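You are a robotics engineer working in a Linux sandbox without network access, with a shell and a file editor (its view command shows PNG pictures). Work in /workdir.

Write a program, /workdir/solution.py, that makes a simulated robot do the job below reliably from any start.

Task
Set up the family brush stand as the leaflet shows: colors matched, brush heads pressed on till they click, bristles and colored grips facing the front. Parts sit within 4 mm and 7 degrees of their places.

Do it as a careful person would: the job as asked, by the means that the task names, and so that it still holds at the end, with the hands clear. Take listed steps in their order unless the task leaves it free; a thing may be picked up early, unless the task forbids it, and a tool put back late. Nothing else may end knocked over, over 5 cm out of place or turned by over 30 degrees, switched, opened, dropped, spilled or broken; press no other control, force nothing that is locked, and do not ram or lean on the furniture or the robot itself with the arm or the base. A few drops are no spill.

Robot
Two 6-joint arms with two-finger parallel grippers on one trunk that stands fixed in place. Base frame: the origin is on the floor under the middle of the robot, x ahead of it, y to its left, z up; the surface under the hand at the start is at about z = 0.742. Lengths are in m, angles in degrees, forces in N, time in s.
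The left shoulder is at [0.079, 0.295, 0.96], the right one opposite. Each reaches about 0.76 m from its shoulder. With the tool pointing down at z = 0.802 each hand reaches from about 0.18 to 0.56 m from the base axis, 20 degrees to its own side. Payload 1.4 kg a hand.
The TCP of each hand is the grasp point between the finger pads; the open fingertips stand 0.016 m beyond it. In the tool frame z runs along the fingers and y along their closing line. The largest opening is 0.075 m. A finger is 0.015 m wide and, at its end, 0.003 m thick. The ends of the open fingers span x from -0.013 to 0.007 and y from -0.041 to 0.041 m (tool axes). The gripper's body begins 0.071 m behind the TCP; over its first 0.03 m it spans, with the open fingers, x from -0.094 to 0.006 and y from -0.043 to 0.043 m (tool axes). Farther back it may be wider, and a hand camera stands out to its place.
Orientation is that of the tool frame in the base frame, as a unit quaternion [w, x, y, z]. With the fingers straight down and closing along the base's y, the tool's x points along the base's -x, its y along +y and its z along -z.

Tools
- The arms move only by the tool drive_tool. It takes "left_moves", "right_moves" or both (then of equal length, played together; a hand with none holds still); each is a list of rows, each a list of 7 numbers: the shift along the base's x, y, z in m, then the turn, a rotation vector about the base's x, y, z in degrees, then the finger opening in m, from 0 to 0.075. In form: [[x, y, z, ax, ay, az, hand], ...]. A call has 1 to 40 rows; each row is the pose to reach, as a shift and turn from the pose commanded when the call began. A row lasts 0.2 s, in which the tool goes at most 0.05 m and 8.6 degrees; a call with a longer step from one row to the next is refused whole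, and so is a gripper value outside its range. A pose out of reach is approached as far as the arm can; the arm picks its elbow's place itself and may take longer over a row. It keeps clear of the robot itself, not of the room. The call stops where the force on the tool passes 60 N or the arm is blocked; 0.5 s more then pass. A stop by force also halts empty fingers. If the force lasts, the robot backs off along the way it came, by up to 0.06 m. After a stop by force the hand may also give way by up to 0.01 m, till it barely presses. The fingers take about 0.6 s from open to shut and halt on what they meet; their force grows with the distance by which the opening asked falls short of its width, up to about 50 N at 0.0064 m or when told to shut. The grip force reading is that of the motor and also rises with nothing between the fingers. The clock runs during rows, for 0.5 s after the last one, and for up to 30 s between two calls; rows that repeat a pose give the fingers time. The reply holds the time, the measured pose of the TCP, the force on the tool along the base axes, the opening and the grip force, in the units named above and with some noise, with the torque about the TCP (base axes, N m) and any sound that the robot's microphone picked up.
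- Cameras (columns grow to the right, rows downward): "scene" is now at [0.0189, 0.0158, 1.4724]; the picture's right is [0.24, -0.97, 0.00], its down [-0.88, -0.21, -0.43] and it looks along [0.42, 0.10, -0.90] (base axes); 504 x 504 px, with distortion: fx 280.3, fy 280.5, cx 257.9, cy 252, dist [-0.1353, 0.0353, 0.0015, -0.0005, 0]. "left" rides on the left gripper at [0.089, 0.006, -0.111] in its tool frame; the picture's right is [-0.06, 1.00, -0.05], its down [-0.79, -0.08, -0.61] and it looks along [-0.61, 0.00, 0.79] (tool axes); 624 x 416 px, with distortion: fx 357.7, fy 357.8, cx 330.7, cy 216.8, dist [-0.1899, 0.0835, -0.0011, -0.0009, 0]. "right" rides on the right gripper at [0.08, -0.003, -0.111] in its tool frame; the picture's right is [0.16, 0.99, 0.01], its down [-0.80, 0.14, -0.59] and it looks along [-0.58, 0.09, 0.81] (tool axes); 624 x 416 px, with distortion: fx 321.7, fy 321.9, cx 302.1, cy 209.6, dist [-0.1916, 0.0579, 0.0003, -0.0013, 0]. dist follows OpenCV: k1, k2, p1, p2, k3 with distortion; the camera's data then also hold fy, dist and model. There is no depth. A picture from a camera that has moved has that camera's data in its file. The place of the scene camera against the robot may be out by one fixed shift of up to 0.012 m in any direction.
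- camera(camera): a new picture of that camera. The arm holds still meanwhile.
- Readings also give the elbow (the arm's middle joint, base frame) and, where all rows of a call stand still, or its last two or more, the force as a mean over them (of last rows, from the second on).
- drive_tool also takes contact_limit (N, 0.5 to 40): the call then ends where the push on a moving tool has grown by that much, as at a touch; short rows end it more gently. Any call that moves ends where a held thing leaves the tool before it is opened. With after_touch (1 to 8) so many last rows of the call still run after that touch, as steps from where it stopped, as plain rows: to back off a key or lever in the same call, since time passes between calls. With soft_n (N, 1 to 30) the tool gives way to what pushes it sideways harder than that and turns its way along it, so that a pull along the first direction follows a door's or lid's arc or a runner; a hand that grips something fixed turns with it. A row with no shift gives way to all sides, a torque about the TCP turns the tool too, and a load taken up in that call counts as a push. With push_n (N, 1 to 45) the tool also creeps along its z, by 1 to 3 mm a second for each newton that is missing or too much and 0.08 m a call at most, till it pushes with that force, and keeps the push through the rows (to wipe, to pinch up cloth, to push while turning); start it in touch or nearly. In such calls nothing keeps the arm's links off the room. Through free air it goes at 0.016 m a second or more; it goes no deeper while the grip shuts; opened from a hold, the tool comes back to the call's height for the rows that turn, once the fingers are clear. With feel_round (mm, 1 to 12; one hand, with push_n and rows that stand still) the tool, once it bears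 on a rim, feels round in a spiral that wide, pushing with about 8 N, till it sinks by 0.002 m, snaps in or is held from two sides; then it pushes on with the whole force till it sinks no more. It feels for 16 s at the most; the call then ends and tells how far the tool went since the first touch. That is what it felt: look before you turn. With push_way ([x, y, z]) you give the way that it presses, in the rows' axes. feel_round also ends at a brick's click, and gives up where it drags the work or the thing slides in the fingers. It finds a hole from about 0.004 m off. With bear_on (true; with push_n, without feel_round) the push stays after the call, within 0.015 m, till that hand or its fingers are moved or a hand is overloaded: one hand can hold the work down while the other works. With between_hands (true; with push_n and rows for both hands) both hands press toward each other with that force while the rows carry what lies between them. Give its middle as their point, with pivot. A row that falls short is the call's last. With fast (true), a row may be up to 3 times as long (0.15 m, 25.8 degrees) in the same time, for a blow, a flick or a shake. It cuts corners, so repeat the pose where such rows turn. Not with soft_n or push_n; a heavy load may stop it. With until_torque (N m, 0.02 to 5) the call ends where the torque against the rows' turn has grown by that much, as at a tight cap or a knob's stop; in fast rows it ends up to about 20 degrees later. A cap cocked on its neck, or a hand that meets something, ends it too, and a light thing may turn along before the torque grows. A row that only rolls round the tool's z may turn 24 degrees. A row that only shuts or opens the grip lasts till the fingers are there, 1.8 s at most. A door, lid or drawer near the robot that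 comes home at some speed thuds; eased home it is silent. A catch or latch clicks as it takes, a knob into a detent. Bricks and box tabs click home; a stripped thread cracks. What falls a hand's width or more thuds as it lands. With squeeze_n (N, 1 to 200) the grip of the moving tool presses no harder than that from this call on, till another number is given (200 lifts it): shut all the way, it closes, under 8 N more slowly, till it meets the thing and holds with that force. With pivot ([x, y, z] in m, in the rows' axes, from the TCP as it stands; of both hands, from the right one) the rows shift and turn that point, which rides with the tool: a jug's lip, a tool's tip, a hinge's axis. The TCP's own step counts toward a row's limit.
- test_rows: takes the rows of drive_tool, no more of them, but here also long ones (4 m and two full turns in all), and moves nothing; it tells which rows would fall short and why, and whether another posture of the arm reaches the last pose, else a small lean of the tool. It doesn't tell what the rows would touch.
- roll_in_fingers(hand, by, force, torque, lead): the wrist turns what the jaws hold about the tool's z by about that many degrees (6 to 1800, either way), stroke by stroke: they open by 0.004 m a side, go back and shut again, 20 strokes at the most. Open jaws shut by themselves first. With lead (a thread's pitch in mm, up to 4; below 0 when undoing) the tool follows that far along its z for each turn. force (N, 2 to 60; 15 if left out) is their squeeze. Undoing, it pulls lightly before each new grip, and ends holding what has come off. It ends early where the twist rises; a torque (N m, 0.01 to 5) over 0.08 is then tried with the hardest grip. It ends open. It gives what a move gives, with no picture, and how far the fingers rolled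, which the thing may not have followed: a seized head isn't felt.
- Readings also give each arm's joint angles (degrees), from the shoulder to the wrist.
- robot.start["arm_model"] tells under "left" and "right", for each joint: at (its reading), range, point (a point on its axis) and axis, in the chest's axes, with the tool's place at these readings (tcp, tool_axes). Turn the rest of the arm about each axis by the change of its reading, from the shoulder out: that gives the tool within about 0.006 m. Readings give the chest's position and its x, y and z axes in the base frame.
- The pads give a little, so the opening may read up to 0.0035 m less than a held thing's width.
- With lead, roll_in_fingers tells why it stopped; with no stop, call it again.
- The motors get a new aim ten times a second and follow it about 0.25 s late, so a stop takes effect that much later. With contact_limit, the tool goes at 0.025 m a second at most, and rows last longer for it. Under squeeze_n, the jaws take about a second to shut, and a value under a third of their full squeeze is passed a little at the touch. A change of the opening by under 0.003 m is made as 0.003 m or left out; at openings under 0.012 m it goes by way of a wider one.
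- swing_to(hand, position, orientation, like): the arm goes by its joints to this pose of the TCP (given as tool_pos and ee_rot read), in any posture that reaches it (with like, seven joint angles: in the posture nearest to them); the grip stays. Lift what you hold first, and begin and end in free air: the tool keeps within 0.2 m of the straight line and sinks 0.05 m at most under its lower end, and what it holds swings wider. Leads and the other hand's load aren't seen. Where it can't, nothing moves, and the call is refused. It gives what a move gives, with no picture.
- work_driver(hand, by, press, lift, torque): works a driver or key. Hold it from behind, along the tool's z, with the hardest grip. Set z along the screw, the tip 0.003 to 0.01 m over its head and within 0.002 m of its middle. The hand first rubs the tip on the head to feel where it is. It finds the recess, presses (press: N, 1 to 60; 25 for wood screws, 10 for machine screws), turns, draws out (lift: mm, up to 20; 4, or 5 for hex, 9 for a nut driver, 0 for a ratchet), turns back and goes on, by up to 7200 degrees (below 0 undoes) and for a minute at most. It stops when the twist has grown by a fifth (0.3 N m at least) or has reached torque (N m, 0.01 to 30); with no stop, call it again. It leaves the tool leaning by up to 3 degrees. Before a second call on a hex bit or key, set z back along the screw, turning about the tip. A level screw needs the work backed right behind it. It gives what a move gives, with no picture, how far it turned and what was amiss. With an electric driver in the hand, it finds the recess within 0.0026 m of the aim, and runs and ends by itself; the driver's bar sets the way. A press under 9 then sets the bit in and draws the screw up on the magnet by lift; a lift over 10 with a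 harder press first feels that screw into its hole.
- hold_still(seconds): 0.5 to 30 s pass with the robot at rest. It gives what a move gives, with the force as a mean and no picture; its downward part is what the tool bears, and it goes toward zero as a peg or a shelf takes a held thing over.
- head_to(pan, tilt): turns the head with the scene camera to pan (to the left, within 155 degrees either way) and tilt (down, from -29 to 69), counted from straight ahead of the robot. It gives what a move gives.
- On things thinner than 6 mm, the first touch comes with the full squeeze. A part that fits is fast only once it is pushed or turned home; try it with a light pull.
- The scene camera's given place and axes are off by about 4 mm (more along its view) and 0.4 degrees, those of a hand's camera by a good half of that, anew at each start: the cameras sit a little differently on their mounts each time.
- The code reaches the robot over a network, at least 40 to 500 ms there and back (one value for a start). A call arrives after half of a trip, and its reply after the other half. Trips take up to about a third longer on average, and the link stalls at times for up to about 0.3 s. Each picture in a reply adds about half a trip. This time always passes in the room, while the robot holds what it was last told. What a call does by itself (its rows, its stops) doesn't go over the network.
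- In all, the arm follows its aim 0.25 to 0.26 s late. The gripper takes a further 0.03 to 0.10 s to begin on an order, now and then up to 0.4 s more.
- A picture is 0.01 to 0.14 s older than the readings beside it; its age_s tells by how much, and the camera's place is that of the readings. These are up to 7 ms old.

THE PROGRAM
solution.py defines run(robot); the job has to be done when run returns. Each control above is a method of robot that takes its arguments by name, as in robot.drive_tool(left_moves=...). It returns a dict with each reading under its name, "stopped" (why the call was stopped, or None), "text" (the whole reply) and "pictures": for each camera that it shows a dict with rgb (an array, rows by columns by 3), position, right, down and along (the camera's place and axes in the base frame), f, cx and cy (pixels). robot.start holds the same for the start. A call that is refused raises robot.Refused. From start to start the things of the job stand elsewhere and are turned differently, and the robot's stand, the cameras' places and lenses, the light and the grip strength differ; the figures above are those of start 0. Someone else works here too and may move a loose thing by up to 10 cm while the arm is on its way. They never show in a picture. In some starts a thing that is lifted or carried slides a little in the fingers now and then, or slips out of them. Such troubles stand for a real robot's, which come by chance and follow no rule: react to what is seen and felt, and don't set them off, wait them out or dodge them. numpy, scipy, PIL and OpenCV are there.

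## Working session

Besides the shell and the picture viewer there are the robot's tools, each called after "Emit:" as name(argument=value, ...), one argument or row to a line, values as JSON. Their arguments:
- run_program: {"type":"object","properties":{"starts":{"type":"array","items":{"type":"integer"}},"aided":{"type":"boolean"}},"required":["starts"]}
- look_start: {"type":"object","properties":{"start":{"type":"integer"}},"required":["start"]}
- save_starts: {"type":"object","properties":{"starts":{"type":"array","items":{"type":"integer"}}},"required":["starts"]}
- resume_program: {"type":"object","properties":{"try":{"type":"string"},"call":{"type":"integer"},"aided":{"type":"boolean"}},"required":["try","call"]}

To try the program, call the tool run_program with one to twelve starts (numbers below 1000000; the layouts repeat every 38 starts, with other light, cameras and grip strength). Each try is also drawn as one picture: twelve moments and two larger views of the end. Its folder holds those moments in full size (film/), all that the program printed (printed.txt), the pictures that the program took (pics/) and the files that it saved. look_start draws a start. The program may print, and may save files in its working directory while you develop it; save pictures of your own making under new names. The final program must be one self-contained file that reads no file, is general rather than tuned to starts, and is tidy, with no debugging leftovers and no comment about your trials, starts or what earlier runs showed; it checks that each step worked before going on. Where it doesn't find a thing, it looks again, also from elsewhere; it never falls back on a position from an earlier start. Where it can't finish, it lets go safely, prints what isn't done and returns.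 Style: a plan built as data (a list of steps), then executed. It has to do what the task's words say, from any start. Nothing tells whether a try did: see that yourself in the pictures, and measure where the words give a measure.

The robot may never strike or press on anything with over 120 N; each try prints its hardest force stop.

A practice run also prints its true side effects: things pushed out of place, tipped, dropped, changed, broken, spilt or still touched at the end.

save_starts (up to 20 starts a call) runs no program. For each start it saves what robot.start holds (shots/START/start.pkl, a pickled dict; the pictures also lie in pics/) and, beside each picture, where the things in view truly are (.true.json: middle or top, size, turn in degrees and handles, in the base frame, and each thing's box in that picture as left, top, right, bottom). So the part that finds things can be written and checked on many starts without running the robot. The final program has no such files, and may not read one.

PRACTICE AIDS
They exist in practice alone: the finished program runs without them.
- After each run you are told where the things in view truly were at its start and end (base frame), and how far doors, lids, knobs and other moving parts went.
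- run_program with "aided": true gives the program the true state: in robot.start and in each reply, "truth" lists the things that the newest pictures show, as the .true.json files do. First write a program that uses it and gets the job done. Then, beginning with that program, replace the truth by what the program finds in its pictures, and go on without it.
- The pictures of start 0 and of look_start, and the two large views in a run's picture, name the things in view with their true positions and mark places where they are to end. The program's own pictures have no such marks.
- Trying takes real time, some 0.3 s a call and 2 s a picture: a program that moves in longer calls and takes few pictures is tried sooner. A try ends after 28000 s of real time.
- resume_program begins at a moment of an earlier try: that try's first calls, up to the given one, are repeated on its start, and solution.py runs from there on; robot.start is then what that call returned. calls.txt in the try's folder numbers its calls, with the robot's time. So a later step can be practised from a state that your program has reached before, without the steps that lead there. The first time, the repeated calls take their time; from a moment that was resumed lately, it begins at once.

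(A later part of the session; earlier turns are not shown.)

View /workdir/tmp/ends.png

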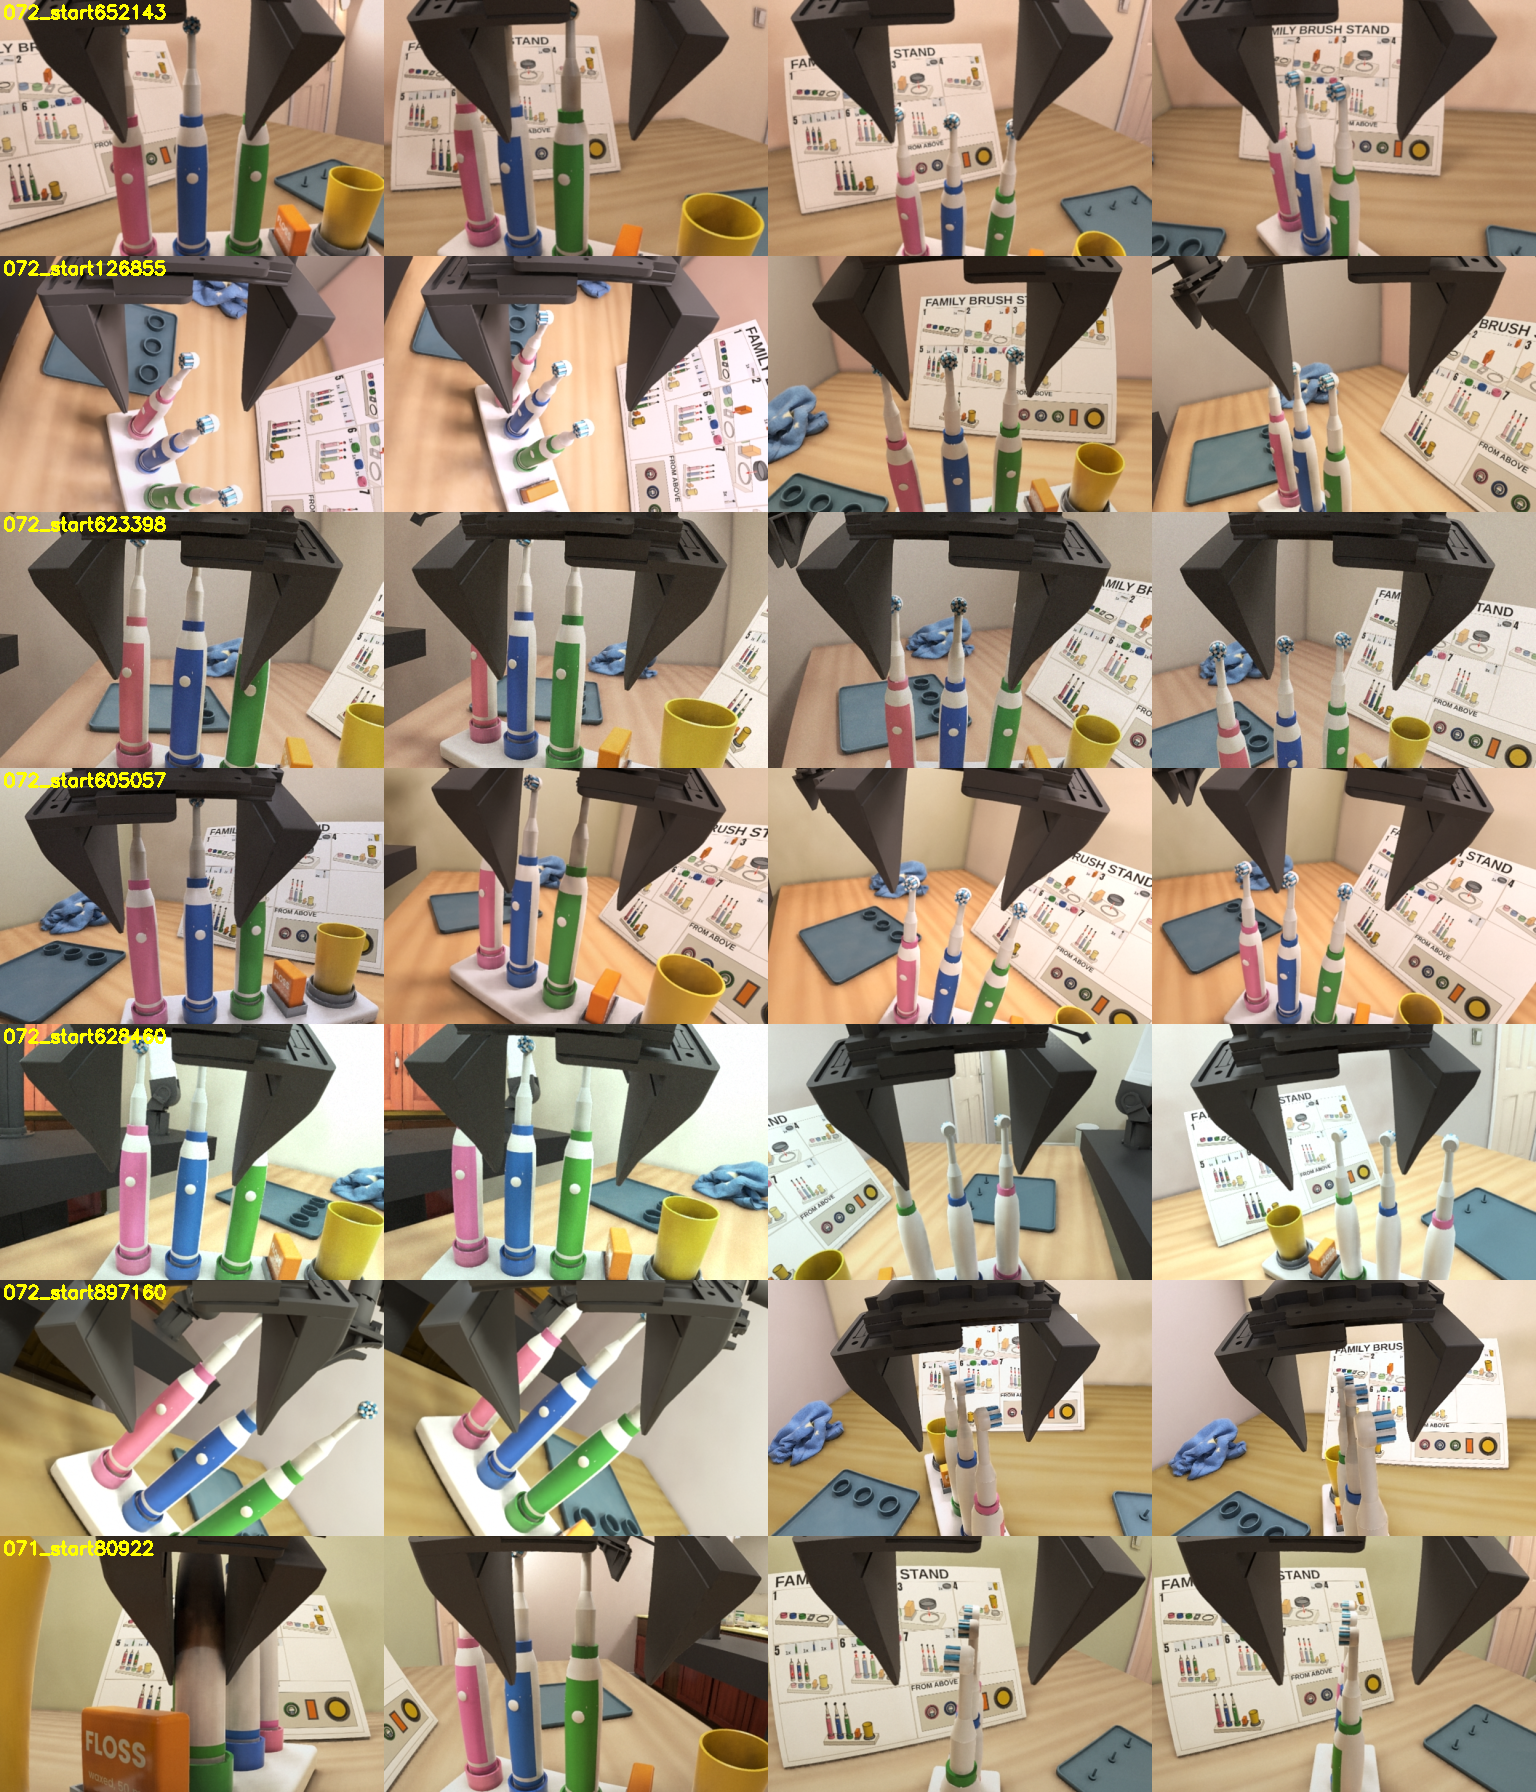

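```bash
cd /workdir && cmp solution.py tmp/final_b.py && echo same; grep -nE "open\(|pickle|truth|imwrite|imread|print\(|^import|^from" solution.py; python3 - <<'EOF'
import cv2,glob,numpy as np
rows=[]
for r,n in (('071_start38269',639),('071_start52368',745),('071_start52368',918),('072_start652143',709)):
    d='/workdir/runs/'+r
    C=[l.split() for l in open(d+'/calls.txt') if l.split()[-1]=='camera']; P=[f for f in sorted(glob.glob(d+'/pics/*.png'),key=lambda f:int(f.split('/')[-1].split('_')[0])) if '/000_' not in f]
    k=sum(int(c[0])<n for c in C); ims=[]
    for j in range(k-1,k+3):
        im=cv2.resize(cv2.imread(P[j])[::-1,::-1],(384,256),interpolation=cv2.INTER_AREA); cv2.putText(im,f'{r[9:]} {C[j][0]}',(3,18),0,.6,(0,255,255),2); ims.append(im)
    rows.append(np.hstack(ims))
cv2.imwrite('/workdir/tmp/stops.png',np.vstack(rows))
EOF
```

```text
same
7:from collections import Counter
8:from contextlib import suppress
9:from itertools import combinations
11:import cv2
12:import numpy as np
13:from scipy.optimize import least_squares
2517:                print(f'The hands may not be clear, because {trouble}.')
2546:            print(f'Stopped because {trouble}. Not done:', '; '.join(step[0] for step in PLAN[number:]))
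```

View /workdir/tmp/stops.png

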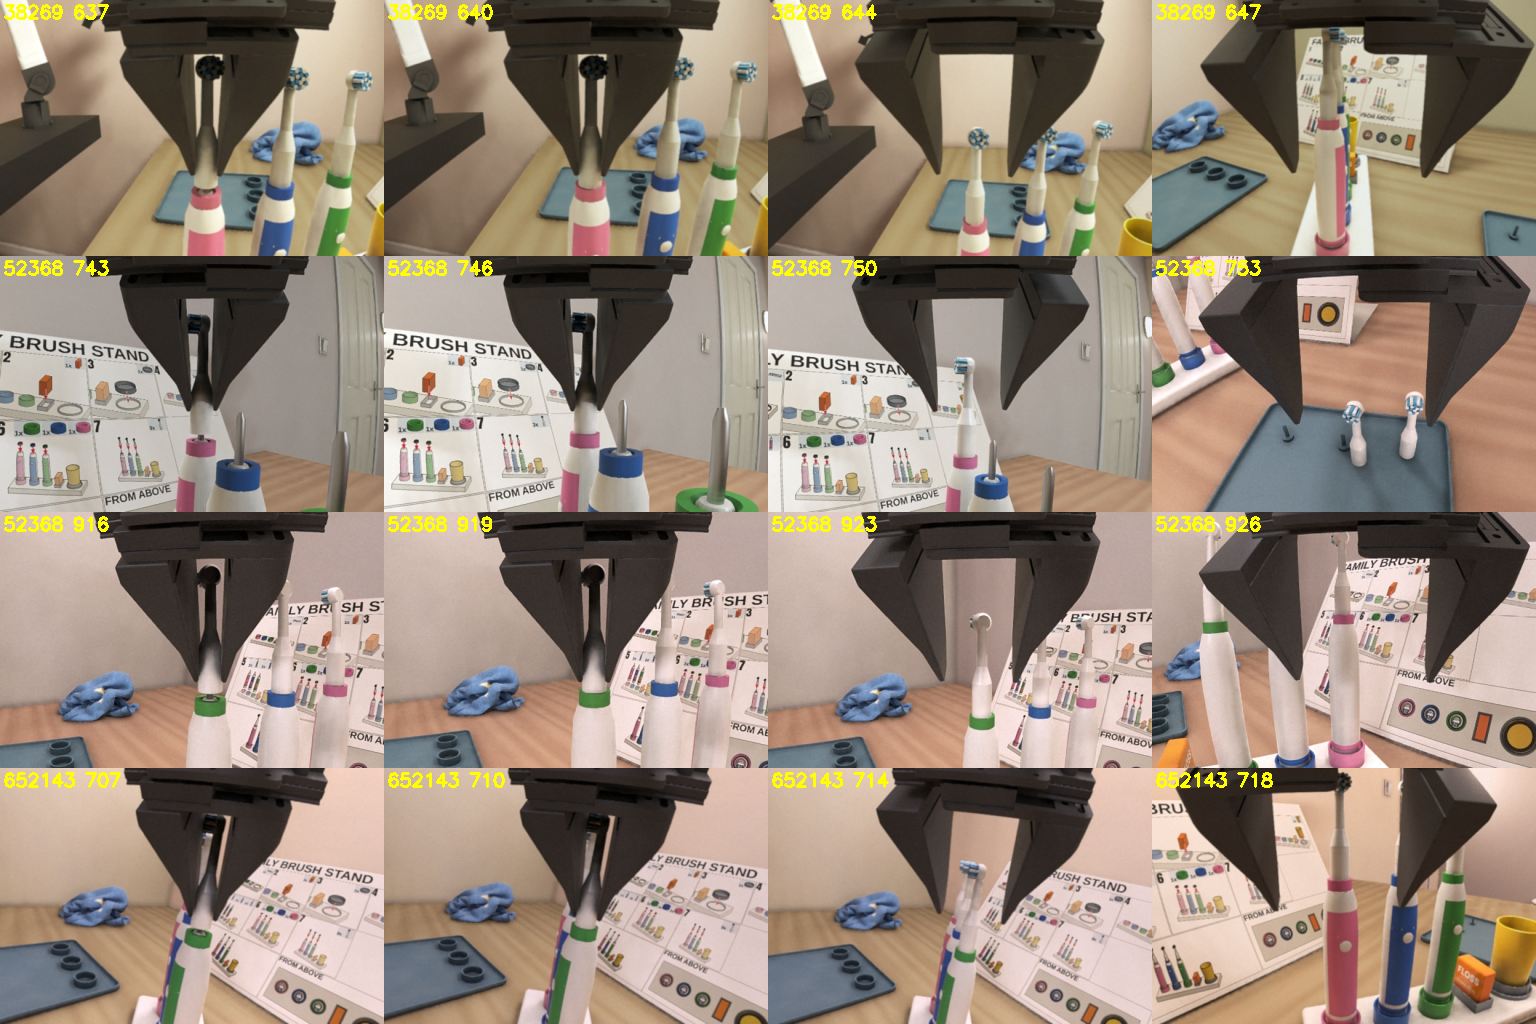

